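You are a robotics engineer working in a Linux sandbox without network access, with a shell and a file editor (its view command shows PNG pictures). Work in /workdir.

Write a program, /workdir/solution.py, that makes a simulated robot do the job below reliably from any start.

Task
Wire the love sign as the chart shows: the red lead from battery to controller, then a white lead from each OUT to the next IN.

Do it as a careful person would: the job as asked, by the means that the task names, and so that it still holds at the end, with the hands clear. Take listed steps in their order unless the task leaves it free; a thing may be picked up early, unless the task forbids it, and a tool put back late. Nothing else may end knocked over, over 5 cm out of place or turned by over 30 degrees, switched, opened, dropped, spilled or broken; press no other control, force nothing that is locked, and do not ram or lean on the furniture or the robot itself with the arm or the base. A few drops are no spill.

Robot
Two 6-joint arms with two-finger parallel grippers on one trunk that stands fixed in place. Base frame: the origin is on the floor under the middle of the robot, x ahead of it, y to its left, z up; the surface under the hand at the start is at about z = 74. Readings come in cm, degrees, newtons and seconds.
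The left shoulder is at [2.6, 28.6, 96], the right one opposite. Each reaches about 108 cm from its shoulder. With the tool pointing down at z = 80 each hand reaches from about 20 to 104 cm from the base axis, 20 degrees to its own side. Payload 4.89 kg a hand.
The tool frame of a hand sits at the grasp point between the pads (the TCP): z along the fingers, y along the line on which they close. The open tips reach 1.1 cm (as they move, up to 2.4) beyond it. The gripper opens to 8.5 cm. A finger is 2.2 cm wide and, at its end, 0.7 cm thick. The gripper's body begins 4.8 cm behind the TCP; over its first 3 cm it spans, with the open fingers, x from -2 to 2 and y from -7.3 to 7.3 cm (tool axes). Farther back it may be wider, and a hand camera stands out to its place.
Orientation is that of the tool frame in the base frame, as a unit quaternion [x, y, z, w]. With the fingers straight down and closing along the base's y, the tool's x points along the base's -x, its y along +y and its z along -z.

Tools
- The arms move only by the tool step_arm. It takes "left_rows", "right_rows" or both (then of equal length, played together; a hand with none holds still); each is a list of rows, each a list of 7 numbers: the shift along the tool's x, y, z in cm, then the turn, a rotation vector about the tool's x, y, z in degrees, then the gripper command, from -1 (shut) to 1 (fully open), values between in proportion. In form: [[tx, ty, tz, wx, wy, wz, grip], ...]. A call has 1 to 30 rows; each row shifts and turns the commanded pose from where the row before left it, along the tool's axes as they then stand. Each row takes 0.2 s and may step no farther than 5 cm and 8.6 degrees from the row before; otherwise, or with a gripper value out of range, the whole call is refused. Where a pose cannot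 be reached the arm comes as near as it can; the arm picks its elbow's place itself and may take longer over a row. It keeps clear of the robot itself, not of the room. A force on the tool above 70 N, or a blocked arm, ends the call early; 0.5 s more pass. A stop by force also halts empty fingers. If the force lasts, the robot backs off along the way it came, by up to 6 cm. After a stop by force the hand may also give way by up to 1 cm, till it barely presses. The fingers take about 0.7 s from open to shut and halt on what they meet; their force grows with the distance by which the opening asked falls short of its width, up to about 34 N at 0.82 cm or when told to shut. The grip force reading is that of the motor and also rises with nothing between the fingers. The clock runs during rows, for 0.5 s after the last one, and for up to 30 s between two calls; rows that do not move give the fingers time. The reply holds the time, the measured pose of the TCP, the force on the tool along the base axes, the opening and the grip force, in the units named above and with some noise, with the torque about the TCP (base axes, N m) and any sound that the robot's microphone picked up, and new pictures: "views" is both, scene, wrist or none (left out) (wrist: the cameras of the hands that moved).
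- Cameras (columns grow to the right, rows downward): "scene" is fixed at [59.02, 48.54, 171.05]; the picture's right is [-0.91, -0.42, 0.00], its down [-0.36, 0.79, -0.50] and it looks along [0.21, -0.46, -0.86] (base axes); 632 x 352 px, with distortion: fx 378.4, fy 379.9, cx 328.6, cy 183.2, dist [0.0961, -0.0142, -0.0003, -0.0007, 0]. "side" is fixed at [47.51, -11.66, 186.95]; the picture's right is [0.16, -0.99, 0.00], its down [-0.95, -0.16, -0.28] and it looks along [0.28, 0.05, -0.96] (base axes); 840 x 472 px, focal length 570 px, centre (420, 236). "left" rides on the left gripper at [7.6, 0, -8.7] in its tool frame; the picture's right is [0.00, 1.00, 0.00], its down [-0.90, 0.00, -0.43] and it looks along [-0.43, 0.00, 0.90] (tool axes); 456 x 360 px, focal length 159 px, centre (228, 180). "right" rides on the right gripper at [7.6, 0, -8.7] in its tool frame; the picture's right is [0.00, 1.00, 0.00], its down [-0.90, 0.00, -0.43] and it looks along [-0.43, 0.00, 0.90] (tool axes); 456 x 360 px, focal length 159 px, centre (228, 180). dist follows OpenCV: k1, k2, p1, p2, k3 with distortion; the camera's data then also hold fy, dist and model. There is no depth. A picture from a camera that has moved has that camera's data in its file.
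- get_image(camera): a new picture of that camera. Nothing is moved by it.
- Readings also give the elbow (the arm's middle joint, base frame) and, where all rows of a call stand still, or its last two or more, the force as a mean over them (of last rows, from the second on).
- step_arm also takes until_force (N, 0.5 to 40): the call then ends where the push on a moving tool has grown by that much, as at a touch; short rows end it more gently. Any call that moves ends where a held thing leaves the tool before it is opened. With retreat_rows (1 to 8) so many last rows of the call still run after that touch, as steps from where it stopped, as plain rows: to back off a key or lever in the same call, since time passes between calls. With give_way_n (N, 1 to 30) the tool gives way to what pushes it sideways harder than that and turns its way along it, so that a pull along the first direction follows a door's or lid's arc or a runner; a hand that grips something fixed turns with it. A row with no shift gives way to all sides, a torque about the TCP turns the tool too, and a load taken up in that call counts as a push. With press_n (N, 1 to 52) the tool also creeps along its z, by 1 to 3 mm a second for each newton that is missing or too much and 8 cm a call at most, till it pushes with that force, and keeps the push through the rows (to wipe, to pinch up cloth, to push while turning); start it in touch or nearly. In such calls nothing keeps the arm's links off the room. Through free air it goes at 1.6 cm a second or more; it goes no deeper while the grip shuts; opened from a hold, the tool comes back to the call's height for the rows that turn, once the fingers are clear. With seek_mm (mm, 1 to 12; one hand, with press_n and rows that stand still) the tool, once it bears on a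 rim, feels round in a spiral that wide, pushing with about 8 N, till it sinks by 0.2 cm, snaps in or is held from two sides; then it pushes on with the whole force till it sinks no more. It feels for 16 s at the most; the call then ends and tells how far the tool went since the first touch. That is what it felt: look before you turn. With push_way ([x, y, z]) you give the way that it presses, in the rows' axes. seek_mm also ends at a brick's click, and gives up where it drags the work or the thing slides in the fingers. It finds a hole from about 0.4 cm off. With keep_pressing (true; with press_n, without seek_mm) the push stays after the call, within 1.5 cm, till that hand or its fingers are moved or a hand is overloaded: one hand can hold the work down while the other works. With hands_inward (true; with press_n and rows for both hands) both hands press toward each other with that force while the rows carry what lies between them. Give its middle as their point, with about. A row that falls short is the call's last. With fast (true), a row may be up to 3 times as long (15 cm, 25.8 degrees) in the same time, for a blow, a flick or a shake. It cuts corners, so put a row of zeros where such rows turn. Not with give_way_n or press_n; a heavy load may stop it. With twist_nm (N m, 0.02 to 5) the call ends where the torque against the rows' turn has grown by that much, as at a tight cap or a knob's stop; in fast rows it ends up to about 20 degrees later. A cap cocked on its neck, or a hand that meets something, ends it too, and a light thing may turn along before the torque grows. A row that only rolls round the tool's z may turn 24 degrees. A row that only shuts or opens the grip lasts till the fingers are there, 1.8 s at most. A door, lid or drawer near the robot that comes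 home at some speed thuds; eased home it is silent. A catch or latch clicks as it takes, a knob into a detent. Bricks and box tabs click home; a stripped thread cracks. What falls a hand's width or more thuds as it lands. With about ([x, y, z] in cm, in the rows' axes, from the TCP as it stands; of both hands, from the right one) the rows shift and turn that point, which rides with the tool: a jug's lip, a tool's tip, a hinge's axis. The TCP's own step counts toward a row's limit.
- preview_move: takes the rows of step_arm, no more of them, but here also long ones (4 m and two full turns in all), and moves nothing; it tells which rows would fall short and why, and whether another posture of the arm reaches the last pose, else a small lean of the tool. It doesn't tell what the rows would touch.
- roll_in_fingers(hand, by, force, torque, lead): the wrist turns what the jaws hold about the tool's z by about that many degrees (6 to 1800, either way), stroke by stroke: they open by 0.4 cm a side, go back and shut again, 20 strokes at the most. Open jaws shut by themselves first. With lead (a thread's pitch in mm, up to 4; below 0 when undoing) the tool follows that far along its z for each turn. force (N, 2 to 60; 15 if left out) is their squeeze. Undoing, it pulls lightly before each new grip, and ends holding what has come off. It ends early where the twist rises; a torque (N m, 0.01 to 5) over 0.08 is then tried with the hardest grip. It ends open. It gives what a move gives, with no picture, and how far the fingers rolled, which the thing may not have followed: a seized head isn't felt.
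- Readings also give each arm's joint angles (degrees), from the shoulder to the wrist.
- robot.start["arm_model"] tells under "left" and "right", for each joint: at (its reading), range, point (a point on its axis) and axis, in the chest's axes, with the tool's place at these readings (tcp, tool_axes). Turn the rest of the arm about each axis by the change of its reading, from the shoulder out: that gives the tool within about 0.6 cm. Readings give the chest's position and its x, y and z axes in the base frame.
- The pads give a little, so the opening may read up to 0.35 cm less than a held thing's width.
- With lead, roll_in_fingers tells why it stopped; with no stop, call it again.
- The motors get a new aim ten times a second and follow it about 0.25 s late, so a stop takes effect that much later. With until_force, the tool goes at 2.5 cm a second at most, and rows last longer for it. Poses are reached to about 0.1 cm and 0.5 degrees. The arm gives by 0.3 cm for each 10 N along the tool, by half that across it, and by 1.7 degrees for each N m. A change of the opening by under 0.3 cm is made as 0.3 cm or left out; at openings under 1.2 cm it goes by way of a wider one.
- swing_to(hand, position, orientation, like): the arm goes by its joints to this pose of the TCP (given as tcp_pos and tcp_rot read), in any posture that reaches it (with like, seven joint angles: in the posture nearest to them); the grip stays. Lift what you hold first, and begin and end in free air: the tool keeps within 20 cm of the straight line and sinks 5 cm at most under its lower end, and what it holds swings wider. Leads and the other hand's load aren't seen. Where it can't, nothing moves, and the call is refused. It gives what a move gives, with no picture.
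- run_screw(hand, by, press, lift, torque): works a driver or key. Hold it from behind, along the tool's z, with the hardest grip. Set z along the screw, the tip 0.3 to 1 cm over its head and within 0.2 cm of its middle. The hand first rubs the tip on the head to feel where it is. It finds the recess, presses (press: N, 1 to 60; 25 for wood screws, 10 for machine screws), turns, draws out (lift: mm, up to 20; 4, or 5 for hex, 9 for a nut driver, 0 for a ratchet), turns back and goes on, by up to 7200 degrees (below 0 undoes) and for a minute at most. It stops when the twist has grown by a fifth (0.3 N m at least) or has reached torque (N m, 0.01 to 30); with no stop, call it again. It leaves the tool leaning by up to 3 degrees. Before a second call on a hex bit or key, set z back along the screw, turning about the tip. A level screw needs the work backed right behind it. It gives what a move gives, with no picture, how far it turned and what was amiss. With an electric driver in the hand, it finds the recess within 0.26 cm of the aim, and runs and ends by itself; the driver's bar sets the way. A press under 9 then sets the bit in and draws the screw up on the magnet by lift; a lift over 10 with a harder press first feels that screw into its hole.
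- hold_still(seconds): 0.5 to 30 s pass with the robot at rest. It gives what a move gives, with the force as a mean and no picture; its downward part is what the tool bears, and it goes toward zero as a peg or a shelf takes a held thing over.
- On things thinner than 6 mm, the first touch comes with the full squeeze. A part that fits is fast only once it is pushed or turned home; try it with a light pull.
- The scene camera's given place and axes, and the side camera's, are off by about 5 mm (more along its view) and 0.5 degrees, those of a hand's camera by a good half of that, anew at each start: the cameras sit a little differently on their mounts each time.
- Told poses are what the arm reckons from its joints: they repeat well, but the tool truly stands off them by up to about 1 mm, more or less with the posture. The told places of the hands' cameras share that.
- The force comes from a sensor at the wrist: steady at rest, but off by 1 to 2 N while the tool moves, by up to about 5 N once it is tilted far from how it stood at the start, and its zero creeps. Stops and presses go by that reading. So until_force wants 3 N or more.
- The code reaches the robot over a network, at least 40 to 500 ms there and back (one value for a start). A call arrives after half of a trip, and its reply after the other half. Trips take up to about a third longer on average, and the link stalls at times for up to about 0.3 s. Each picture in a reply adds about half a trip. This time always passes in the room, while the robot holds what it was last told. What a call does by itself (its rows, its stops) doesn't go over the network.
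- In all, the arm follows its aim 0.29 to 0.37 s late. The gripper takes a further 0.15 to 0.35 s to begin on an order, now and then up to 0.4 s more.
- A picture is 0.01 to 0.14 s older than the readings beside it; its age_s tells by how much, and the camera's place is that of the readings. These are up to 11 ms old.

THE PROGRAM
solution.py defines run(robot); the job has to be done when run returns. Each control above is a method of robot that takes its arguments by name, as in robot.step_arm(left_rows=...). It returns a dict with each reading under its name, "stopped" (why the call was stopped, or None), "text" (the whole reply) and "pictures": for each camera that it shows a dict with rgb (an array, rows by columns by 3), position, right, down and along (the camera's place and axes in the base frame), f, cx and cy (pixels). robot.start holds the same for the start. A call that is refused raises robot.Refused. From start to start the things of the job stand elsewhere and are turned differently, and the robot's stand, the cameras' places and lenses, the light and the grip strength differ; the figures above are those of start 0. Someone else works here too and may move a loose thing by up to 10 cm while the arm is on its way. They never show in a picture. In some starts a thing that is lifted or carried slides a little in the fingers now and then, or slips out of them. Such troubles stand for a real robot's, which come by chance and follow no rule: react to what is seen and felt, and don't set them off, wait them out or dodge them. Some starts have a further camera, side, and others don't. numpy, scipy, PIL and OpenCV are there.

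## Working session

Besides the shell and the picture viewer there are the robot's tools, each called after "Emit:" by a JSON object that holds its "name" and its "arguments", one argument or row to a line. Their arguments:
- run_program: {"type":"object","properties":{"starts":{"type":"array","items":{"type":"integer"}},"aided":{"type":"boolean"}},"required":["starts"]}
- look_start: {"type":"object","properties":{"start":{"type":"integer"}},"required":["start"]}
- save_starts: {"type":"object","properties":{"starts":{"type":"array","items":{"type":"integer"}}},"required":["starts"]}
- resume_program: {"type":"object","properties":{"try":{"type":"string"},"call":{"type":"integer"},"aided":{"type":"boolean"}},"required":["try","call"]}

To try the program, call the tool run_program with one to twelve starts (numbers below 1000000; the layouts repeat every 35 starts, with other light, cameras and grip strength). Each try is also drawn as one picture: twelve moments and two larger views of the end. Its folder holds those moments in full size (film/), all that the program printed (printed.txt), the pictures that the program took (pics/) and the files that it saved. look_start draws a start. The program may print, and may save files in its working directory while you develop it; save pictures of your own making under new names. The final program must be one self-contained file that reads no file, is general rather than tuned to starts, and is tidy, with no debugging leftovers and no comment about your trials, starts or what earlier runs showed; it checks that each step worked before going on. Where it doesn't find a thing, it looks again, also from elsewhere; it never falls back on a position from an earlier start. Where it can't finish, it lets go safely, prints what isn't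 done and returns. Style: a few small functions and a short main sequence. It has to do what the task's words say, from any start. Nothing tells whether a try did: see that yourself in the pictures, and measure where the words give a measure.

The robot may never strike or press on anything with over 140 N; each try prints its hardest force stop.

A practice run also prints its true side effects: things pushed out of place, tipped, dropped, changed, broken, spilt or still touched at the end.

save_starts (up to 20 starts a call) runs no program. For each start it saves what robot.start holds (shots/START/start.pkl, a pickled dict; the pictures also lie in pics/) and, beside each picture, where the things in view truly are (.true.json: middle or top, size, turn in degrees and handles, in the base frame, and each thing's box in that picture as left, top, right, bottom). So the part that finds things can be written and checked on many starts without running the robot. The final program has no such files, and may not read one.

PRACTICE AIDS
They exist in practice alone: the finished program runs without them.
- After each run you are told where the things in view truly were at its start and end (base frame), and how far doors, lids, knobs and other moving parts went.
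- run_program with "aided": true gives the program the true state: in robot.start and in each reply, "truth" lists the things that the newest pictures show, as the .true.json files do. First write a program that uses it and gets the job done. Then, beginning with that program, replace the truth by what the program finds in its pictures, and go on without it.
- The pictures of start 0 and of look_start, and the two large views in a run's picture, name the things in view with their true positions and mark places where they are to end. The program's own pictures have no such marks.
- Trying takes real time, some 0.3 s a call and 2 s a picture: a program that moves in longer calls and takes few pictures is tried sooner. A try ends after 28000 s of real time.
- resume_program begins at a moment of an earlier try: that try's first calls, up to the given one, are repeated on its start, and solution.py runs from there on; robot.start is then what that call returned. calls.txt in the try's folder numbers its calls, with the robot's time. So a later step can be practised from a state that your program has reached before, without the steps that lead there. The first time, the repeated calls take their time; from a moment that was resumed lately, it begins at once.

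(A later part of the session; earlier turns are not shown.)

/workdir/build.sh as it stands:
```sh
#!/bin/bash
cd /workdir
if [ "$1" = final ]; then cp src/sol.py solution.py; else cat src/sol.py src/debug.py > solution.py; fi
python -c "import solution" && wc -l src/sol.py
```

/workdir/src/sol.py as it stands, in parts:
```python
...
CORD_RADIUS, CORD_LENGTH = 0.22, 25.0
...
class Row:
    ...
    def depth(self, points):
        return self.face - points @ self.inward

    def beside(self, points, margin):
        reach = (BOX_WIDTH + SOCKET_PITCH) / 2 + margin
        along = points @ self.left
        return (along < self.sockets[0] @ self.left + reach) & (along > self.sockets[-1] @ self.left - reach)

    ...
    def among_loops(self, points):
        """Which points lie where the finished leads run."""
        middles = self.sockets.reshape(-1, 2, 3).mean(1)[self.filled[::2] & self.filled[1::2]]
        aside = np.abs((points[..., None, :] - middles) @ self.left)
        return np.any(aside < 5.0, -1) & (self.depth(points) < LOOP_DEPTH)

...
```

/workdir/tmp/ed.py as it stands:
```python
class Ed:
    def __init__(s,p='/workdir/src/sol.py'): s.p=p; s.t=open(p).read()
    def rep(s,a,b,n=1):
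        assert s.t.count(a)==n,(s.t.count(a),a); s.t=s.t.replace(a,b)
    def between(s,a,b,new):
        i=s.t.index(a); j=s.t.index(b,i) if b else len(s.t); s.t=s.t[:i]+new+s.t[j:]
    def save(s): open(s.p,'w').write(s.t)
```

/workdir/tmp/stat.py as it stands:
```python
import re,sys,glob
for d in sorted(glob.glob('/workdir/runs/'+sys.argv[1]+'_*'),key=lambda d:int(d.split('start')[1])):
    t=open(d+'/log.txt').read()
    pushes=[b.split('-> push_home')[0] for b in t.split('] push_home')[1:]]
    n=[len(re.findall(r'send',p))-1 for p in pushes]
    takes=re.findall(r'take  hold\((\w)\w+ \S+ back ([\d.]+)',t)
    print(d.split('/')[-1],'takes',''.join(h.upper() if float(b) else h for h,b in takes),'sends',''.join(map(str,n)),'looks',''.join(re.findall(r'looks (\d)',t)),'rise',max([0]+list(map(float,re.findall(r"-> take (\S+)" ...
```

```bash
cd /workdir && sed -n 1,20p runs/023_start2/log.txt | cut -c1-220; echo ------; awk '/c9[0-9]\]/{p=1} p{print; n++} n>50{exit}' runs/023_start3/log.txt | cut -c1-200; echo; grep -n "map\|hold(\|draw_out\|FAULT\|thud" runs/023_start3/log.txt | head -50 | cut -c1-200
```

```text
[0 c0] find_row 
calibrate (array([-0.19,  0.16,  0.13, -0.27, -0.26, -0.33]), np.float64(76.15645862552302))
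calibrate (array([-0.25, -0.24, -0.25, -0.18,  0.05, -0.01]), np.float64(76.16175247299394))
     -> find_row True
[57 c32] back_box  9
     send right [ 81.74 -37.56  76.95] F [ 1.3  0.5 -0.1] w 6.36 touch 
     send right [ 82.74 -37.42  76.93] F [ 1.7  0.  -0.1] w 7.04 touch 
     send right [ 84.08 -37.58  76.91] F [-12.3   0.7   6.3] w 6.96  
     send right [ 82.46 -37.67  77.09] F [ 1.8  0.8 -0.4] w 7.04 stopped in row 2 (right hand): the held thing left the tool; the commanded pose is now the 
Trying again: the right arm was stopped (stopped in row 2 (right hand): the held thing left the tool; the commanded pose is now the measured one)
[73 c37] back_box  9
     send right [ 84.08 -37.47  76.86] F [-9.5 -0.2  1.2] w 7.08  
     socket 9 [ 85.1  -34.61  76.16] True looks 1
     -> back_box True
[84 c42] back_box  0
     send left [84.08 27.44 76.97] F [-11.2   0.3   2.3] w 7.08  
     socket 0 [85.07 24.23 76.16] True looks 1
     -> back_box True
[102 c49] advance  0
     socket 0 [85.11 24.21 76.16] True looks 2
------
[170 c96] advance  0
     in 0 plug(83.41,24.53,-1,s0.82)
     in 1 plug(83.40,17.66,-0,s0.81)
     map03
     -> advance True
[172 c98] advance  2
     socket 2 [84.96 11.28 76.26] True looks 2
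     in 2 [84.96 11.28 76.26]
     in 3 [85.1   4.66 76.26]
[192 c108] plug_first  2
     map04 (76.10,41.45,83,s0.91) (74.17,11.71,-94,s0.90) (76.37,-45.57,-94,s0.89) (67.43,39.77,76,s0.87) (78.74,-5.40,87,s0.85) (78.88,-16.02,86,s0.83) (60.43,10.71,-104,s0.63)
     costs plug(76.10,41.45,83,s0.91) [  0   3   5   8  48  13 134]
     costs plug(74.17,11.71,-94,s0.90) [  0   3   5   8  48  13 134]
     costs plug(76.37,-45.57,-94,s0.89) [ 0  3  5  8 40 13 92]
     costs plug(67.43,39.77,76,s0.87) [  0   3   5   8  48  13 134]
     costs plug(83.62,-34.04,-64,s0.86) [ 0  3  5  8 18 13 58]
     costs plug(78.74,-5.40,87,s0.85) [ 0  3  5  8 18 13 58]
     costs plug(78.88,-16.02,86,s0.83) [ 0  3  5  8 40 13 92]
     costs plug(60.43,10.71,-104,s0.63) [  0   3   5   8  48  13 134]
[209 c120] take  hold(left 76.06,41.10,83 back 0.0 roll 0) False
     send left [76.03 41.17 74.67] F [-1.1 -0.5  1.4] w 2.45 touch 
     send left [76.01 41.09 74.72] F [-0.6  0.1  0.2] w 1.37  
     -> take -0.04
[225 c128] draw_out left  
     send left [76.23 60.1  80.54] F [-0.7 -0.3 -0.1] w 1.37  
     costs plug(76.10,41.45,83,s0.91) [  0   3   5   8  48  13 134]
[236 c131] lay left  [79.46 11.29 79.26] 64.89
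FAULT drop at [76.24 60.09 92.37]
     send left [76.24 60.09 92.38] F [-0.9  0.4 -0.5] w 3.02  
     send left [76.24 60.09 92.37] F [-1.1  0.3 -0.2] w 3.02  thud, thud
     send left [76.24 60.09 92.37] F [-0.8  0.1 -0.5] w 0.0  
Trying again: the fingers do not hold the lead
     send left [ 76.18  60.08 107.98] F [-0.3  0.  -0.2] w 2.41  
[248 c138] advance  2
     in 2 [85.05 11.16 76.26]
     in 3 [85.04  4.67 76.26]
[252 c140] plug_first  2
     map05 (76.35,-45.69,-94,s0.89) (67.38,39.70,76,s0.87) (78.76,-5.45,88,s0.86) (78.88,-15.83,86,s0.83) (60.41,10.71,-104,s0.78)
     costs plug(76.35,-45.69,-94,s0.89) [  0   3   5   8  45  13 104]
     costs plug(67.38,39.70,76,s0.87) [  0   3   5   8  58  13 162]
     costs plug(78.76,-5.45,88,s0.86) [ 0  3  5  8 22 13 74]
     costs plug(83.61,-34.05,-64,s0.85) [ 0  3  5  8 22 13 74]
     costs plug(78.88,-15.83,86,s0.83) [  0   3   5   8  45  13 104]
     costs plug(60.41,10.71,-104,s0.78) [  0   3   5   8  58  13 162]
[270 c152] take  hold(left 67.29,39.36,76 back 0.0 roll 0) False
     send left [67.33 39.38 74.64] F [-0.7  0.2  0.9] w 2.41 touch 
     send left [67.32 39.39 74.79] F [-0.7  0.   0.2] w 1.37  
     -> take 0.02
[286 c160] draw_out left  
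     costs plug(67.38,39.70,76,s0.87) [  0   3   5   8  58  13 162]
[287 c161] lay left  [79.55 11.17 79.26] 64.89

17:     map01 (78.22,6.98,-92,s0.79) (79.74,36.51,86,s0.78)
20:[91 c58] take  hold(left 79.71,36.16,86 back 0.0 roll 0) True
24:[106 c66] draw_out left  
36:     map02 (68.84,2.02,-97,s0.86)
38:[142 c81] take  hold(left 68.88,2.37,-97 back 0.0 roll 0) True
51:     map03
58:     map04 (76.10,41.45,83,s0.91) (74.17,11.71,-94,s0.90) (76.37,-45.57,-94,s0.89) (67.43,39.77,76,s0.87) (78.74,-5.40,87,s0.85) (78.88,-16.02,86,s0.83) (60.43,10.71,-104,s0.63)
67:[209 c120] take  hold(left 76.06,41.10,83 back 0.0 roll 0) False
71:[225 c128] draw_out left  
75:FAULT drop at [76.24 60.09 92.37]
77:     send left [76.24 60.09 92.37] F [-1.1  0.3 -0.2] w 3.02  thud, thud
85:     map05 (76.35,-45.69,-94,s0.89) (67.38,39.70,76,s0.87) (78.76,-5.45,88,s0.86) (78.88,-15.83,86,s0.83) (60.41,10.71,-104,s0.78)
92:[270 c152] take  hold(left 67.29,39.36,76 back 0.0 roll 0) False
96:[286 c160] draw_out left  
108:     map06 (78.68,-5.45,87,s0.90) (78.79,-16.22,85,s0.86) (69.19,-11.83,-97,s0.86)
110:[322 c175] take  hold(right 69.24,-11.48,-97 back 0.0 roll 0) False
114:FAULT rise 0.5
142:     map07 (78.71,-5.46,87,s0.90) (78.84,-16.20,86,s0.86) (70.74,-7.73,-76,s0.83)
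144:[402 c216] take  hold(right 70.65,-7.39,-76 back 0.0 roll 0) False
150:FAULT drop at [81.37  3.78 78.49]
158:     map08 (78.69,-5.47,87,s0.91) (82.54,2.79,7,s0.87) (78.79,-16.23,85,s0.86)
160:[443 c238] take  hold(left 82.19,2.75,7 back 0.0 roll 0) False
194:     map09 (78.82,-16.22,86,s0.86) (78.70,-5.52,87,s0.85)
196:[516 c275] take  hold(right 68.71,-1.69,-87 back 4.0 roll 0) False
200:FAULT rise 0.5
207:     map10 (78.70,-5.50,87,s0.90) (78.84,-16.23,86,s0.87) (64.71,-6.17,-98,s0.83)
209:[548 c289] take  hold(right 64.76,-5.82,-98 back 0.0 roll 0) False
227:     map11 (78.85,-16.17,85,s0.85) (78.72,-5.47,87,s0.84)
233:     map12 (76.36,-45.65,-94,s0.89) (78.75,-5.34,87,s0.87) (78.87,-16.09,85,s0.85)
238:[626 c330] take  hold(right 78.73,-5.69,87 back 0.0 roll 0) False
242:[643 c338] draw_out right  
254:     map13 (68.11,-23.58,-102,s0.88) (76.38,-46.02,-93,s0.87) (78.60,-15.82,82,s0.86)
256:[677 c353] take  hold(right 68.18,-23.23,-102 back 0.0 roll 0) False
269:     map14 (78.59,-15.86,81,s0.86) (76.36,-46.13,-93,s0.86)
276:     map15 (76.42,-45.52,-94,s0.88) (78.63,-15.93,81,s0.87)
279:[732 c388] take  hold(right 76.45,-45.17,-94 back 0.0 roll 0) False
283:[748 c396] draw_out right  
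295:     map16 (65.94,-35.52,-113,s0.85)
297:[784 c411] take  hold(right 66.08,-35.19,-113 back 0.0 roll 0) False
310:     map17
317:     map18
323:     map19
330:     map20
336:     map21
343:     map22
350:     map23
357:     map24
364:     map25
371:     map26
378:     map27
```

View /workdir/runs/023_start3/film.png

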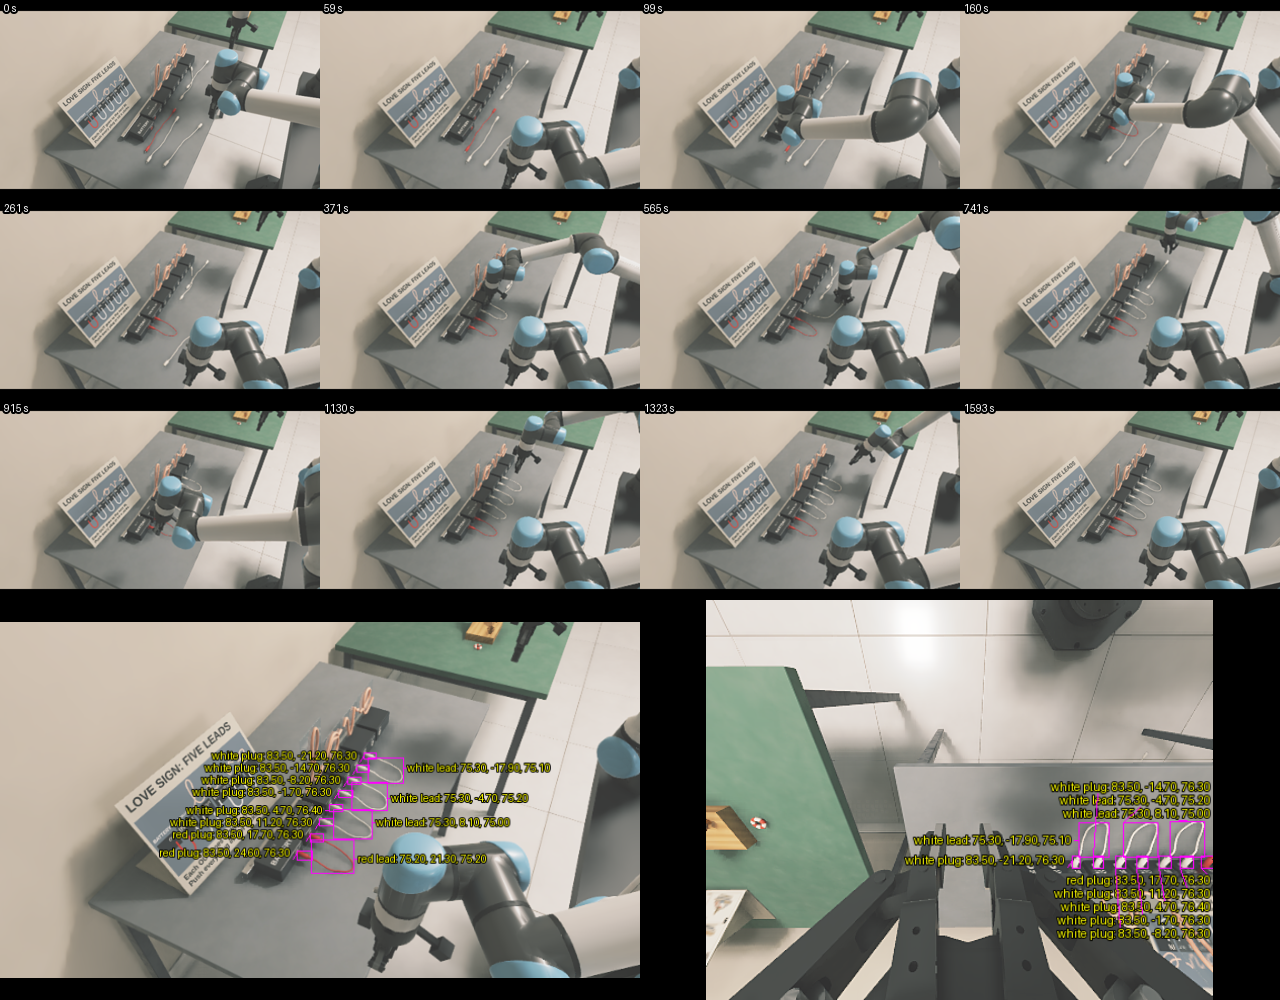

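```bash
cd /workdir && cat > tmp/e2.py <<'EOF'
import sys; sys.path.insert(0,'/workdir/tmp')
from ed import Ed
e=Ed()
e.rep('''        while row.among_loops(end - np.outer(np.arange(CORD_LENGTH + 9.0), way)).any():
''','''        trail = np.outer(np.arange(CORD_LENGTH + 9.0), way)
        while row.among_loops(end - trail).any() and row.beside(end, 17.0) and row.depth(end) < 26.0:
''')
e.save()
EOF
python tmp/e2.py && ./build.sh
```

```text
803 src/sol.py
```

Emit:
{"name": "run_program", "arguments": {
  "starts": [38,44,45,46,47,48,50,51,52,53,54,41]
}}

```text
start 38: the program ran to its end; ended at 931 s after 432 calls; force stops 0; side effects: none; picture: runs/024_start38/film.png
truly, at the start (base frame, cm): red lead middle [79.4, 21.8, 74.4]; red plug middle [79.6, 36.7, 74.7], turned -3.0 degrees; red plug middle [78.2, 6.9, 74.7], turned 177.0 degrees; white lead middle [74.6, 26.7, 74.4]; white plug middle [76.0, 41.5, 74.7], turned 176.0 degrees; white plug middle [74.1, 11.7, 74.7], turned -4.0 degrees; white lead middle [64.4, 25.2, 74.3]; white plug middle [67.3, 39.8, 74.7], turned -13.0 degrees; white plug middle [60.4, 10.8, 74.7], turned 167.0 degrees; white lead middle [78.9, -20.0, 74.5]; white plug middle [78.6, -5.3, 74.7], turned -3.0 degrees; white plug middle [83.6, -33.9, 74.7], turned -154.0 degrees; white lead middle [78.0, -30.8, 74.3]; white plug middle [78.8, -15.9, 74.7], turned -4.0 degrees; white plug middle [76.3, -45.6, 74.7], turned 176.0 degrees; neon v letter middle [89.3, -24.5, 82.1], turned -90.0 degrees
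truly, at the end (base frame, cm): red lead middle [75.3, 21.4, 75.3]; red plug middle [83.5, 24.7, 76.3], turned -94.0 degrees; red plug middle [83.5, 17.7, 76.3], turned -91.0 degrees; white lead middle [75.4, 8.1, 75.1]; white plug middle [83.5, 11.2, 76.3], turned 90.0 degrees; white plug middle [83.5, 4.7, 76.3], turned -92.0 degrees; white lead middle [76.3, -1.7, 76.1]; white plug middle [83.5, -1.8, 76.3], turned -89.0 degrees; white plug middle [83.3, -8.2, 76.3], turned -94.0 degrees; white lead middle [75.7, -31.7, 75.1]; white plug middle [83.5, -34.3, 76.3], turned -101.0 degrees; white plug middle [83.5, -27.8, 76.3], turned -91.0 degrees; white lead middle [76.3, -21.3, 75.2]; white plug middle [83.5, -21.4, 76.3], turned 87.0 degrees; white plug middle [83.5, -14.9, 76.3], turned -87.0 degrees
[80] Trying again: the left arm was stopped (stopped in row 3 (left hand): the held thing left the tool; the commanded pose is now the 
[674] Trying again: the right arm was stopped (stopped in row 5 (right hand): the force on the tool changed by as much as was asked; the
[731] Trying again: the right arm was stopped (stopped in row 2 (right hand): the force on the tool changed by as much as was asked; the
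[931] END sim 931 s real 554 s calls 432

start 44: the program ran to its end; ended at 718 s after 337 calls; force stops 0; side effects: none; picture: runs/024_start44/film.png
truly, at the start (base frame, cm): red lead middle [76.1, 13.0, 74.4]; red plug middle [75.9, 27.9, 74.7], turned -1.0 degrees; red plug middle [75.2, -1.9, 74.7], turned 179.0 degrees; white lead middle [70.8, 22.9, 74.4]; white plug middle [74.0, 37.4, 74.7], turned 169.0 degrees; white plug middle [68.5, 8.1, 74.7], turned -11.0 degrees; white lead middle [64.5, 20.6, 74.3]; white plug middle [63.7, 35.5, 74.7], turned 1.0 degrees; white plug middle [64.3, 5.7, 74.7], turned -179.0 degrees; white lead middle [77.8, -23.2, 74.4]; white plug middle [79.2, -8.4, 74.7], turned 177.0 degrees; white plug middle [77.5, -38.1, 74.7], turned -3.0 degrees; white lead middle [71.8, -31.8, 74.3]; white plug middle [69.0, -17.1, 74.7], turned 9.0 degrees; white plug middle [73.7, -46.6, 74.7], turned -171.0 degrees; sign battery middle [86.6, 27.9, 76.6], turned -87.0 degrees
truly, at the end (base frame, cm): red lead middle [75.3, 20.9, 75.2]; red plug middle [83.5, 24.6, 76.3], turned -90.0 degrees; red plug middle [83.5, 17.6, 76.3], turned -90.0 degrees; white lead middle [75.4, 8.2, 75.2]; white plug middle [83.5, 11.1, 76.3], turned 90.0 degrees; white plug middle [83.5, 4.7, 76.3], turned -90.0 degrees; white lead middle [75.3, -5.1, 75.2]; white plug middle [83.5, -1.8, 76.3], turned -90.0 degrees; white plug middle [83.4, -8.4, 76.3], turned -89.0 degrees; white lead middle [75.3, -30.9, 75.3]; white plug middle [83.5, -34.5, 76.3], turned 90.0 degrees; white plug middle [83.5, -27.8, 76.3], turned 90.0 degrees; white lead middle [75.3, -18.0, 75.2]; white plug middle [83.5, -21.3, 76.3],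 turned 92.0 degrees; white plug middle [83.5, -14.8, 76.3], turned 90.0 degrees
[718] END sim 718 s real 406 s calls 337

start 45: the program ran to its end; ended at 789 s after 339 calls; force stops 0; side effects: none; picture: runs/024_start45/film.png
truly, at the start (base frame, cm): red lead middle [79.0, 23.6, 74.4]; red plug middle [79.6, 38.5, 74.7], turned -4.0 degrees; red plug middle [77.4, 8.8, 74.7], turned 176.0 degrees; white lead middle [71.7, 27.9, 74.4]; white plug middle [75.2, 42.4, 74.7], turned 168.0 degrees; white plug middle [69.1, 13.2, 74.7], turned -12.0 degrees; white lead middle [63.6, 15.6, 74.3]; white plug middle [67.1, 30.1, 74.7], turned -15.0 degrees; white plug middle [59.2, 1.3, 74.7], turned 165.0 degrees; white lead middle [63.1, -20.0, 74.4]; white plug middle [63.6, -5.1, 74.7], turned 180.0 degrees; white plug middle [63.6, -34.9, 74.7], turned 0.0 degrees; white lead middle [75.6, -16.7, 74.3]; white plug middle [70.8, -2.6, 74.7], turned 17.0 degrees; white plug middle [79.6, -31.1, 74.7], turned -163.0 degrees; sign battery middle [87.6, 28.6, 76.6], turned -79.0 degrees
truly, at the end (base frame, cm): red lead middle [75.3, 21.1, 75.2]; red plug middle [83.5, 25.0, 76.3], turned -90.0 degrees; red plug middle [83.5, 17.7, 76.3], turned -90.0 degrees; white lead middle [75.3, 8.0, 75.2]; white plug middle [83.5, 11.2, 76.3], turned 90.0 degrees; white plug middle [83.4, 4.6, 76.3], turned -88.0 degrees; white lead middle [75.4, -5.9, 75.3]; white plug middle [83.5, -1.9, 76.3], turned -89.0 degrees; white plug middle [83.5, -8.3, 76.3], turned -89.0 degrees; white lead middle [75.3, -31.1, 75.3]; white plug middle [83.5, -35.1, 76.3], turned 91.0 degrees; white plug middle [83.5, -27.8, 76.3], turned 88.0 degrees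; white lead middle [75.3, -18.0, 75.2]; white plug middle [83.5, -21.3, 76.3], turned -90.0 degrees; white plug middle [83.5, -14.8, 76.3], turned -89.0 degrees
[788] END sim 788 s real 446 s calls 339

start 46: the program ran to its end; ended at 693 s after 336 calls; force stops 0; side effects: none; picture: runs/024_start46/film.png
truly, at the start (base frame, cm): red lead middle [85.7, 32.5, 74.4]; red plug middle [83.8, 47.3, 74.7], turned 5.0 degrees; red plug middle [86.6, 17.6, 74.7], turned -175.0 degrees; white lead middle [74.7, 20.4, 74.4]; white plug middle [75.5, 35.3, 74.7], turned 179.0 degrees; white plug middle [75.0, 5.5, 74.7], turned -1.0 degrees; white lead middle [71.3, 21.5, 74.3]; white plug middle [71.2, 36.4, 74.7], turned -2.0 degrees; white plug middle [70.3, 6.6, 74.7], turned 178.0 degrees; white lead middle [74.7, -21.8, 74.3]; white plug middle [70.4, -7.5, 74.7], turned -161.0 degrees; white plug middle [80.0, -35.8, 74.7], turned 19.0 degrees; white lead middle [78.2, -13.4, 74.4]; white plug middle [82.0, 1.0, 74.7], turned -17.0 degrees; white plug middle [73.3, -27.6, 74.7], turned 163.0 degrees
truly, at the end (base frame, cm): red lead middle [80.3, 26.1, 75.2]; red plug middle [88.5, 30.0, 76.3], turned -90.0 degrees; red plug middle [88.5, 22.8, 76.3], turned -90.0 degrees; white lead middle [80.3, 13.3, 75.1]; white plug middle [88.5, 16.3, 76.2], turned 80.0 degrees; white plug middle [88.5, 9.8, 76.3], turned -92.0 degrees; white lead middle [80.3, -0.1, 75.1]; white plug middle [88.5, 3.3, 76.3], turned -90.0 degrees; white plug middle [88.5, -3.3, 76.2], turned -91.0 degrees; white lead middle [80.4, -25.6, 75.1]; white plug middle [88.5, -22.7, 76.3], turned 88.0 degrees; white plug middle [88.5, -29.2, 76.2],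 turned -99.0 degrees; white lead middle [80.3, -12.9, 75.2]; white plug middle [88.5, -16.2, 76.3], turned 90.0 degrees; white plug middle [88.5, -9.7, 76.3], turned 90.0 degrees
[693] END sim 693 s real 417 s calls 336

start 47: the program ran to its end; ended at 749 s after 342 calls; force stops 0; side effects: none; picture: runs/024_start47/film.png
truly, at the start (base frame, cm): red lead middle [77.0, 16.8, 74.4]; red plug middle [76.9, 31.8, 74.7], turned -1.0 degrees; red plug middle [76.1, 1.9, 74.7], turned 179.0 degrees; white lead middle [69.8, 25.6, 74.4]; white plug middle [72.1, 40.3, 74.7], turned 173.0 degrees; white plug middle [68.6, 10.7, 74.7], turned -7.0 degrees; white lead middle [61.1, 14.9, 74.3]; white plug middle [59.8, 29.8, 74.7], turned 3.0 degrees; white plug middle [61.3, -0.1, 74.7], turned -177.0 degrees; white lead middle [72.7, -14.6, 74.4]; white plug middle [69.5, 0.0, 74.7], turned -165.0 degrees; white plug middle [77.0, -28.9, 74.7], turned 15.0 degrees; white lead middle [79.5, -20.7, 74.3]; white plug middle [78.5, -5.8, 74.7], turned 2.0 degrees; white plug middle [79.5, -35.6, 74.7], turned -178.0 degrees; sign battery middle [89.2, 27.5, 76.6], turned -90.0 degrees
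truly, at the end (base frame, cm): red lead middle [75.2, 20.8, 75.2]; red plug middle [83.5, 24.2, 76.3], turned -89.0 degrees; red plug middle [83.5, 17.7, 76.3], turned -90.0 degrees; white lead middle [75.3, 8.2, 75.2]; white plug middle [83.5, 11.2, 76.2], turned 81.0 degrees; white plug middle [83.5, 4.7, 76.3], turned 85.0 degrees; white lead middle [75.3, -5.5, 75.2]; white plug middle [83.5, -1.8, 76.3], turned -91.0 degrees; white plug middle [83.5, -8.3, 76.3], turned -90.0 degrees; white lead middle [75.2, -18.0, 75.2]; white plug middle [83.5, -21.3, 76.3], turned 89.0 degrees; white plug middle [83.5, -14.8, 76.3], turned -95.0 degrees; white lead middle [75.3, -30.9, 75.1]; white plug middle [83.5, -34.2, 76.3], turned 96.0 degrees; white plug middle [83.5, -27.8, 76.2], turned -101.0 degrees
[749] END sim 749 s real 429 s calls 342

start 48: the program ran to its end; ended at 827 s after 399 calls; force stops 0; side effects: none; picture: runs/024_start48/film.png
truly, at the start (base frame, cm): red lead middle [78.4, 18.4, 74.3]; red plug middle [76.9, 33.2, 74.7], turned 4.0 degrees; red plug middle [78.9, 3.4, 74.7], turned -176.0 degrees; white lead middle [74.7, 11.6, 74.4]; white plug middle [79.7, 25.6, 74.7], turned 162.0 degrees; white plug middle [70.7, -2.8, 74.7], turned -18.0 degrees; white lead middle [68.8, 20.2, 74.3]; white plug middle [72.1, 34.7, 74.7], turned -15.0 degrees; white plug middle [64.6, 5.8, 74.7], turned 165.0 degrees; white lead middle [74.6, -20.2, 74.4]; white plug middle [75.9, -5.4, 74.7], turned 177.0 degrees; white plug middle [74.3, -35.2, 74.7], turned -3.0 degrees; white lead middle [78.0, -30.9, 74.3]; white plug middle [79.4, -16.1, 74.7], turned -7.0 degrees; white plug middle [75.7, -45.7, 74.7],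 turned 173.0 degrees
truly, at the end (base frame, cm): red lead middle [75.3, 20.9, 75.2]; red plug middle [83.5, 25.0, 76.3], turned -86.0 degrees; red plug middle [83.5, 17.6, 76.3], turned -90.0 degrees; white lead middle [75.2, 8.0, 75.2]; white plug middle [83.5, 4.7, 76.3], turned 91.0 degrees; white plug middle [83.5, 11.1, 76.2], turned 98.0 degrees; white lead middle [75.3, -5.0, 75.3]; white plug middle [83.5, -1.8, 76.3], turned -94.0 degrees; white plug middle [83.5, -8.3, 76.3], turned -89.0 degrees; white lead middle [75.2, -18.0, 75.4]; white plug middle [83.5, -21.3, 76.3], turned 90.0 degrees; white plug middle [83.5, -14.8, 76.3], turned 90.0 degrees; white lead middle [75.4, -31.4, 75.1]; white plug middle [83.5, -35.1, 76.3], turned 92.0 degrees; white plug middle [83.5, -27.7, 76.3], turned -90.0 degrees
[178] Trying again: the fingers do not hold the lead
[827] END sim 827 s real 472 s calls 399

start 50: the program ran to its end; ended at 731 s after 348 calls; force stops 0; side effects: none; picture: runs/024_start50/film.png
truly, at the start (base frame, cm): red lead middle [76.0, 12.8, 74.4]; red plug middle [74.6, 27.6, 74.7], turned 3.0 degrees; red plug middle [76.3, -2.1, 74.7], turned -177.0 degrees; white lead middle [78.9, 30.9, 74.4]; white plug middle [77.6, 45.7, 74.7], turned -173.0 degrees; white plug middle [81.3, 16.1, 74.7], turned 7.0 degrees; white lead middle [63.3, 15.8, 74.3]; white plug middle [66.0, 30.5, 74.7], turned -12.0 degrees; white plug middle [59.7, 1.3, 74.7], turned 168.0 degrees; white lead middle [65.4, -23.1, 74.4]; white plug middle [66.1, -8.2, 74.7], turned 179.0 degrees; white plug middle [65.7, -38.0, 74.7], turned -1.0 degrees; white lead middle [77.2, -23.8, 74.3]; white plug middle [73.8,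 -9.2, 74.7], turned 11.0 degrees; white plug middle [79.5, -38.6, 74.7], turned -169.0 degrees; neon v letter middle [89.3, -24.5, 82.1], turned -90.0 degrees
truly, at the end (base frame, cm): red lead middle [75.3, 21.4, 75.2]; red plug middle [83.5, 25.3, 76.3], turned -89.0 degrees; red plug middle [83.5, 17.7, 76.3], turned -91.0 degrees; white lead middle [75.3, 8.2, 75.1]; white plug middle [83.5, 11.2, 76.2], turned 83.0 degrees; white plug middle [83.5, 4.7, 76.3], turned -117.0 degrees; white lead middle [75.3, -5.3, 75.2]; white plug middle [83.5, -1.8, 76.3], turned -86.0 degrees; white plug middle [83.5, -8.3, 76.3], turned -90.0 degrees; white lead middle [75.2, -18.3, 75.2]; white plug middle [83.5, -21.2, 76.3], turned 89.0 degrees; white plug middle [83.5, -14.8, 76.3], turned 93.0 degrees; white lead middle [75.3, -31.1, 75.2]; white plug middle [83.5, -34.6, 76.3], turned 90.0 degrees; white plug middle [83.5, -27.7, 76.3], turned 90.0 degrees
[731] END sim 731 s real 428 s calls 348

start 51: the program ran to its end; ended at 803 s after 347 calls; force stops 0; side effects: none; picture: runs/024_start51/film.png
truly, at the start (base frame, cm): red lead middle [77.7, 11.6, 74.4]; red plug middle [73.9, 26.0, 74.7], turned 13.0 degrees; red plug middle [80.4, -3.1, 74.7], turned -167.0 degrees; white lead middle [71.4, 28.1, 74.4]; white plug middle [74.0, 42.7, 74.7], turned 172.0 degrees; white plug middle [69.7, 13.2, 74.7], turned -8.0 degrees; white lead middle [68.4, 10.7, 74.3]; white plug middle [65.4, 25.3, 74.7], turned 10.0 degrees; white plug middle [70.4, -4.1, 74.7], turned -170.0 degrees; white lead middle [70.9, -18.7, 74.3]; white plug middle [75.6, -4.5, 74.7], turned 165.0 degrees; white plug middle [66.5, -33.0, 74.7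], turned -21.0 degrees; white lead middle [68.0, -28.1, 74.5]; white plug middle [66.7, -13.4, 74.7], turned 10.0 degrees; white plug middle [65.4, -42.6, 74.7], turned 165.0 degrees; neon v letter middle [89.3, -24.5, 82.1], turned -90.0 degrees
truly, at the end (base frame, cm): red lead middle [75.2, 20.9, 75.2]; red plug middle [83.5, 24.4, 76.3], turned -87.0 degrees; red plug middle [83.5, 17.7, 76.3], turned -90.0 degrees; white lead middle [75.4, 8.3, 75.2]; white plug middle [83.5, 11.2, 76.3], turned 90.0 degrees; white plug middle [83.5, 4.7, 76.3], turned -91.0 degrees; white lead middle [75.8, -6.7, 75.3]; white plug middle [83.5, -1.8, 76.3], turned -87.0 degrees; white plug middle [83.5, -8.3, 76.3], turned -89.0 degrees; white lead middle [75.3, -18.2, 75.2]; white plug middle [83.5, -21.2, 76.3], turned -90.0 degrees; white plug middle [83.5, -14.8, 76.2], turned -87.0 degrees; white lead middle [75.3, -30.9, 75.2]; white plug middle [83.5, -34.2, 76.3], turned 89.0 degrees; white plug middle [83.5, -27.7, 76.3], turned 77.0 degrees
[803] END sim 803 s real 441 s calls 347

start 52: the program ran to its end; ended at 696 s after 339 calls; force stops 0; side effects: none; picture: runs/024_start52/film.png
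truly, at the start (base frame, cm): red lead middle [82.6, 23.2, 74.3]; red plug middle [84.6, 38.0, 74.7], turned -6.0 degrees; red plug middle [80.8, 8.5, 74.7], turned -177.0 degrees; white lead middle [73.5, 9.8, 74.3]; white plug middle [70.7, 24.4, 74.7], turned -167.0 degrees; white plug middle [77.4, -4.6, 74.7], turned 13.0 degrees; white lead middle [73.1, 20.5, 74.5]; white plug middle [72.9, 35.4, 74.7], turned 2.0 degrees; white plug middle [70.1, 6.0, 74.7], turned 165.0 degrees; white lead middle [75.6, -36.6, 74.4]; white plug middle [78.2, -21.9, 74.7], turned 172.0 degrees; white plug middle [73.9, -51.5, 74.7], turned -8.0 degrees; white lead middle [66.1, -20.0, 74.3]; white plug middle [62.3, -5.5, 74.7], turned 13.0 degrees; white plug middle [68.9, -34.7, 74.7], turned -167.0 degrees
truly, at the end (base frame, cm): red lead middle [75.3, 16.4, 75.2]; red plug middle [83.3, 21.0, 76.3], turned -90.0 degrees; red plug middle [83.5, 12.7, 76.3], turned -91.0 degrees; white lead middle [75.4, -9.8, 75.1]; white plug middle [83.5, -6.8, 76.3], turned 87.0 degrees; white plug middle [83.5, -13.2, 76.3], turned -90.0 degrees; white lead middle [75.3, 3.1, 75.2]; white plug middle [83.5, 6.2, 76.3], turned 90.0 degrees; white plug middle [83.5, -0.3, 76.3], turned 89.0 degrees; white lead middle [75.2, -36.0, 75.2]; white plug middle [83.5, -39.6, 76.3], turned 91.0 degrees; white plug middle [83.5, -32.7, 76.2], turned 100.0 degrees; white lead middle [75.3, -23.0, 75.1]; white plug middle [83.5, -26.3, 76.3], turned 99.0 degrees; white plug middle [83.5, -19.7, 76.2], turned -97.0 degrees
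[696] END sim 696 s real 429 s calls 339

start 53: the program ran to its end; ended at 746 s after 346 calls; force stops 0; side effects: none; picture: runs/024_start53/film.png
truly, at the start (base frame, cm): red lead middle [77.5, 2.2, 74.4]; red plug middle [72.6, 16.2, 74.7], turned 17.0 degrees; red plug middle [81.4, -12.3, 74.7], turned -163.0 degrees; white lead middle [76.8, 25.1, 74.4]; white plug middle [72.7, 39.4, 74.7], turned -162.0 degrees; white plug middle [81.8, 11.0, 74.7], turned 18.0 degrees; white lead middle [63.5, 15.5, 74.3]; white plug middle [60.0, 30.0, 74.7], turned 11.0 degrees; white plug middle [65.9, 0.7, 74.7], turned -169.0 degrees; white lead middle [68.7, -23.7, 74.4]; white plug middle [72.3, -9.2, 74.7], turned 168.0 degrees; white plug middle [66.0, -38.4, 74.7], turned -12.0 degrees; white lead middle [60.7, -24.4, 74.3]; white plug middle [60.6, -9.5, 74.7], turned -2.0 degrees; white plug middle [59.8, -39.3, 74.7], turned 178.0 degrees; neon v letter middle [89.3, -29.5, 82.1], turned -90.0 degrees
truly, at the end (base frame, cm): red lead middle [75.3, 16.1, 75.2]; red plug middle [83.5, 19.8, 76.3], turned -89.0 degrees; red plug middle [83.5, 12.7, 76.3], turned -90.0 degrees; white lead middle [75.4, 3.2, 75.1]; white plug middle [83.5, 6.2, 76.3], turned 89.0 degrees; white plug middle [83.5, -0.2, 76.3], turned -91.0 degrees; white lead middle [75.6, -11.2, 75.3]; white plug middle [83.5, -6.7, 76.3], turned -90.0 degrees; white plug middle [83.5, -13.2, 76.3], turned -90.0 degrees; white lead middle [75.3, -22.7, 75.1]; white plug middle [83.5, -26.2, 76.3], turned -88.0 degrees; white plug middle [83.5, -19.7, 76.3], turned -90.0 degrees; white lead middle [75.3, -35.9, 75.1]; white plug middle [83.5, -39.2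, 76.3], turned 88.0 degrees; white plug middle [83.5, -32.7, 76.3], turned -91.0 degrees
[746] END sim 746 s real 421 s calls 346

start 54: the program ran to its end; ended at 750 s after 352 calls; force stops 0; side effects: none; picture: runs/024_start54/film.png
truly, at the start (base frame, cm): red lead middle [80.0, 22.1, 74.4]; red plug middle [78.7, 37.0, 74.7], turned 3.0 degrees; red plug middle [80.2, 7.2, 74.7], turned -177.0 degrees; white lead middle [76.7, 12.2, 74.4]; white plug middle [78.4, 27.0, 74.7], turned 175.0 degrees; white plug middle [75.9, -2.8, 74.7], turned -5.0 degrees; white lead middle [68.2, 21.7, 74.3]; white plug middle [67.0, 36.6, 74.7], turned 3.0 degrees; white plug middle [68.5, 6.8, 74.7], turned -177.0 degrees; white lead middle [79.2, -19.8, 74.4]; white plug middle [79.8, -4.9, 74.7], turned 180.0 degrees; white plug middle [79.7, -34.7, 74.7], turned 0.0 degrees; white lead middle [67.4, -28.8, 74.3]; white plug middle [61.2, -15.2, 74.7], turned 23.0 degrees; white plug middle [72.7, -42.7, 74.7], turned -157.0 degrees; neon e letter middle [89.3, -37.5, 82.2], turned -90.0 degrees
truly, at the end (base frame, cm): red lead middle [75.3, 20.8, 75.2]; red plug middle [83.5, 24.4, 76.3], turned -91.0 degrees; red plug middle [83.5, 17.7, 76.3], turned -90.0 degrees; white lead middle [75.3, -4.7, 75.2]; white plug middle [83.5, -8.2, 76.3], turned 90.0 degrees; white plug middle [83.5, -1.7, 76.3], turned -90.0 degrees; white lead middle [75.3, 7.7, 75.2]; white plug middle [83.5, 11.2, 76.3], turned -92.0 degrees; white plug middle [83.5, 4.8, 76.3], turned -90.0 degrees; white lead middle [75.3, -30.7, 75.3]; white plug middle [83.5, -34.2, 76.3], turned 90.0 degrees; white plug middle [83.5, -27.7, 76.3], turned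 90.0 degrees; white lead middle [75.3, -18.0, 75.2]; white plug middle [83.5, -14.7, 76.3], turned -90.0 degrees; white plug middle [83.5, -21.2, 76.3], turned -90.0 degrees
[750] END sim 750 s real 426 s calls 352

start 41: the program ran to its end; ended at 784 s after 342 calls; force stops 0; side effects: none; picture: runs/024_start41/film.png
truly, at the start (base frame, cm): red lead middle [78.0, 23.6, 74.4]; red plug middle [77.5, 38.5, 74.7], turned 0.0 degrees; red plug middle [77.4, 8.7, 74.7], turned 180.0 degrees; white lead middle [67.8, 13.4, 74.4]; white plug middle [70.6, 28.1, 74.7], turned 171.0 degrees; white plug middle [66.0, -1.4, 74.7], turned -9.0 degrees; white lead middle [64.3, 27.5, 74.3]; white plug middle [68.5, 41.8, 74.7], turned -18.0 degrees; white plug middle [59.2, 13.5, 74.7], turned 162.0 degrees; white lead middle [75.6, -23.0, 74.4]; white plug middle [75.4, -8.1, 74.7], turned -177.0 degrees; white plug middle [76.7, -37.9, 74.7], turned 3.0 degrees; white lead middle [67.1, -20.2, 74.3]; white plug middle [70.2, -5.6, 74.7], turned -14.0 degrees; white plug middle [63.1, -34.6, 74.7], turned 166.0 degrees; neon v letter middle [89.3, -19.5, 82.1], turned -90.0 degrees
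truly, at the end (base frame, cm): red lead middle [75.3, 26.4, 75.2]; red plug middle [83.5, 30.8, 76.3], turned -88.0 degrees; red plug middle [83.5, 22.7, 76.3], turned -90.0 degrees; white lead middle [75.3, 13.2, 75.1]; white plug middle [83.5, 9.7, 76.3], turned -90.0 degrees; white plug middle [83.5, 16.2, 76.3], turned -90.0 degrees; white lead middle [75.3, 0.1, 75.1]; white plug middle [83.5, -3.2, 76.3], turned 87.0 degrees; white plug middle [83.5, 3.2, 76.3], turned -90.0 degrees; white lead middle [75.3, -25.8, 75.2]; white plug middle [83.5, -29.5, 76.3], turned 90.0 degrees; white plug middle [83.5, -22.7, 76.3], turned 91.0 degrees; white lead middle [75.3, -13.5, 75.1]; white plug middle [83.5, -16.2, 76.3], turned 80.0 degrees; white plug middle [83.5, -9.7, 76.3], turned -90.0 degrees
[784] END sim 784 s real 436 s calls 342
```

```bash
cd /workdir; python tmp/stat.py 024; awk '/advance  6/{p=1} p{print; n++} n>130{exit}' runs/024_start38/log.txt | grep -v "costs\|     in " | cut -c1-170
```

```text
024_start38 takes lllrlrrrRrrRr sends 1111111111 looks 11112212111211211 rise 0.29 short 1 land [2, 0, 0, 0, 0]
024_start41 takes lllllrrrrr sends 1111111111 looks 1111112111111 rise 0.04 short 0 land [9, 17, 89, 1, 0]
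024_start44 takes lllrlrrrrr sends 1111121111 looks 111111111111 rise 0 short 1 land [11, 0, 39, 0, 0]
024_start45 takes lllrlrrrrr sends 1115111111 looks 111111111111 rise 0.07 short 1 land [15, 50, 8, 2, 0]
024_start46 takes lllllrrrrr sends 1111111111 looks 111111111111 rise 0.01 short 0 land [22, 31, 49, 20, 0]
024_start47 takes lllrlrrrrr sends 1111111111 looks 11111111112111 rise 0.14 short 0 land [18, 54, 26, 0, 0]
024_start48 takes llLllrlrrrrr sends 1111111111 looks 11212221212111221111 rise 0 short 0 land [64, 0, 0, 0, 0]
024_start50 takes lllrlrrrrr sends 1111111111 looks 112212111111111 rise 0.59 short 1 land [0, 71, 21, 0, 0]
024_start51 takes lllrlrrrrr sends 1111111111 looks 112212111111111 rise 0.13 short 0 land [36, 61, 25, 10, 0]
024_start52 takes lllrlrrrrr sends 1111111111 looks 111111111111 rise 0.05 short 0 land [33, 8, 43, 0, 0]
024_start53 takes lllrlrrrrr sends 1111111111 looks 112112111111111 rise 0.1 short 0 land [9, 22, 11, 0, 0]
024_start54 takes lllrrrrrrr sends 1111111111 looks 11111121111111111 rise 0.09 short 0 land [20, 0, 11, 0, 0]
[499 c234] advance  6
     socket 7 [ 84.92 -21.37  76.14] True looks 2
[508 c240] plug_first  6
     map10 (76.35,-45.65,-94,s0.89) (78.85,-16.11,86,s0.82) (78.68,-5.67,87,s0.75)
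[529 c252] take  hold(right 76.38,-45.30,-94 back 0.0 roll 0) False
     send right [ 76.26 -45.43  74.6 ] F [-0.1  0.4  0.8] w 2.44 touch 
     send right [ 76.24 -45.46  74.7 ] F [-0.1  0.1  0.3] w 1.35  
     -> take 0.06
[547 c260] draw_out right  
[549 c261] lay right  [ 79.65 -14.99  79.14] 64.85
[568 c265] push_home right  6 0.06
     socket 6 [ 85.08 -14.97  76.14] True looks 1
     send right [ 83.38 -14.82  76.31] F [-1.9  3.  -0.3] w 1.35 touch snap
     send right [ 83.49 -14.97  76.33] F [-0.6  0.5  0. ] w 2.44  
     -> push_home True
     -> advance False
[586 c273] advance  6
     map11 (67.98,-36.61,-104,s0.84) (77.75,-8.10,82,s0.79)
[588 c275] plug_second  7 
[588 c275] take  hold(right 68.06,-36.27,-104 back 0.0 roll 0) False
     send right [ 68.01 -36.18  74.61] F [ 0.  -0.1  0.7] w 2.44 touch 
     send right [ 67.95 -36.23  74.74] F [-0.2  0.3  0.3] w 1.39  
     -> take 0.09
[603 c282] push_home right  7 0.09
     socket 7 [ 84.97 -21.42  76.14] True looks 1
     send right [ 83.45 -21.31  76.3 ] F [-0.4  0.3 -1.1] w 1.39 touch snap
     send right [ 83.45 -21.31  76.31] F [-0.2  0.4 -0.1] w 2.44  
     -> push_home True
     -> advance False
[621 c290] advance  6
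     map12 (77.78,-8.07,82,s0.78)
     -> advance True
[623 c292] advance  8
[627 c294] plug_first  8
     map13 (77.71,-8.25,82,s0.82)
[647 c306] take  hold(right 77.14,-12.21,82 back 4.0 roll 0) False
     send right [ 77.18 -12.21  74.53] F [0.4 0.5 0.9] w 2.44 touch 
     send right [ 77.19 -12.21  74.54] F [0.5 0.4 0.9] w 0.23  
     -> take -0.10
[664 c312] draw_out right  
     send right [74.07  3.79 80.41] F [ 1.7 -1.8 -0.7] w 0.23 touch 
Trying again: the right arm was stopped (stopped in row 5 (right hand): the force on the tool changed by as much as was asked; the commanded pose now lies on the row's li
     send right [74.07  3.86 75.  ] F [0.6 0.  1.5] w 0.23  
     send right [74.06  3.86 75.02] F [0. 1. 1.] w 2.44  
[681 c318] advance  8
     socket 9 [ 85.06 -34.35  76.14] True looks 2
[689 c324] plug_first  8
     map14 (77.04,-17.18,-46,s0.80) (75.48,2.19,-32,s0.67)
[709 c336] take  hold(right 75.18,2.38,-32 back 0.0 roll 0) False
     send right [75.1   2.25 74.81] F [ 0.5 -0.1  2.2] w 2.44 touch 
     send right [75.09  2.24 74.94] F [ 1.7 -0.3  1.9] w 1.32  
     -> take 0.29
[728 c344] draw_out right  
     send right [75.06  2.19 77.85] F [-0.8  0.9  0.4] w 1.32 touch 
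Trying again: the right arm was stopped (stopped in row 2 (right hand): the force on the tool changed by as much as was asked; the commanded pose now lies on the row's li
     send right [75.03  2.18 76.69] F [-7.  -6.1 -3.9] w 1.32 touch 
     send right [75.05  2.21 76.73] F [0.  0.5 0.2] w 2.38  
[736 c349] advance  8
[739 c351] plug_first  8
     map15 (76.92,-17.55,-44,s0.83) (74.60,1.94,150,s0.71)
[760 c363] take  hold(right 76.66,-17.31,-44 back 0.0 roll 0) False
     send right [ 76.59 -17.21  74.62] F [-0.4  1.   1.2] w 2.38 touch 
     send right [ 76.58 -17.19  74.74] F [-0.2  1.   0.4] w 1.35  
     -> take 0.09
[778 c371] draw_out right  
     send right [ 75.69 -56.03  84.04] F [0.  1.2 0. ] w 1.35  
     SHORT right [ 75.94 -56.19  83.59] [-0.25  0.16  0.45] [-21.6  35.9   0.   86.9 127.5  91.9  22. ]
[798 c375] lay right  [ 79.67 -27.91  79.14] 64.85
[815 c379] push_home right  8 0.09
     socket 8 [ 85.08 -27.93  76.14] True looks 1
     send right [ 83.43 -27.84  76.32] F [-3.1  3.6 -0.2] w 1.35 touch snap
     send right [ 83.48 -27.93  76.41] F [-0.3  1.3  0.6] w 2.44  
     -> push_home True
     -> advance False
[831 c387] advance  8
     map16 (56.95,-38.20,172,s0.77)
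[833 c389] plug_second  9 
[833 c389] take  hold(right 60.75,-37.69,-140 back 4.0 roll 0) False
     send right [ 60.78 -37.69  74.53] F [-0.1  1.   0.5] w 2.44 touch 
     send right [ 60.77 -37.69  74.55] F [-0.2  0.5  1.1] w 0.26  
     -> take -0.09
     send right [ 71.38 -42.88  74.64] F [0.8 1.3 3. ] w 2.38  
     -> advance False
[854 c397] advance  8
     map17 (69.08,-46.50,-130,s0.81) (76.12,1.90,168,s0.62)
[858 c399] plug_second  9 
[858 c399] take  hold(right 69.31,-46.23,-130 back 0.0 roll 0) False
     send right [ 69.17 -46.23  74.59] F [0.2 0.5 1.1] w 2.38 touch 
     send right [ 69.2  -46.26  74.72] F [0.3 0.8 1. ] w 1.39  
     -> take 0.07
[875 c406] push_home right  9 0.07
     socket 9 [ 85.11 -34.36  76.14] True looks 1
     send right [ 83.36 -34.26  76.34] F [-3.2  3.1  0.2] w 1.39 touch snap
     send right [ 83.42 -34.35  76.44] F [-0.3  1.3  0.1] w 2.44  
     -> push_home True
     -> advance False
[892 c414] advance  8
     map18
     -> advance True
[894 c416] advance  0
```

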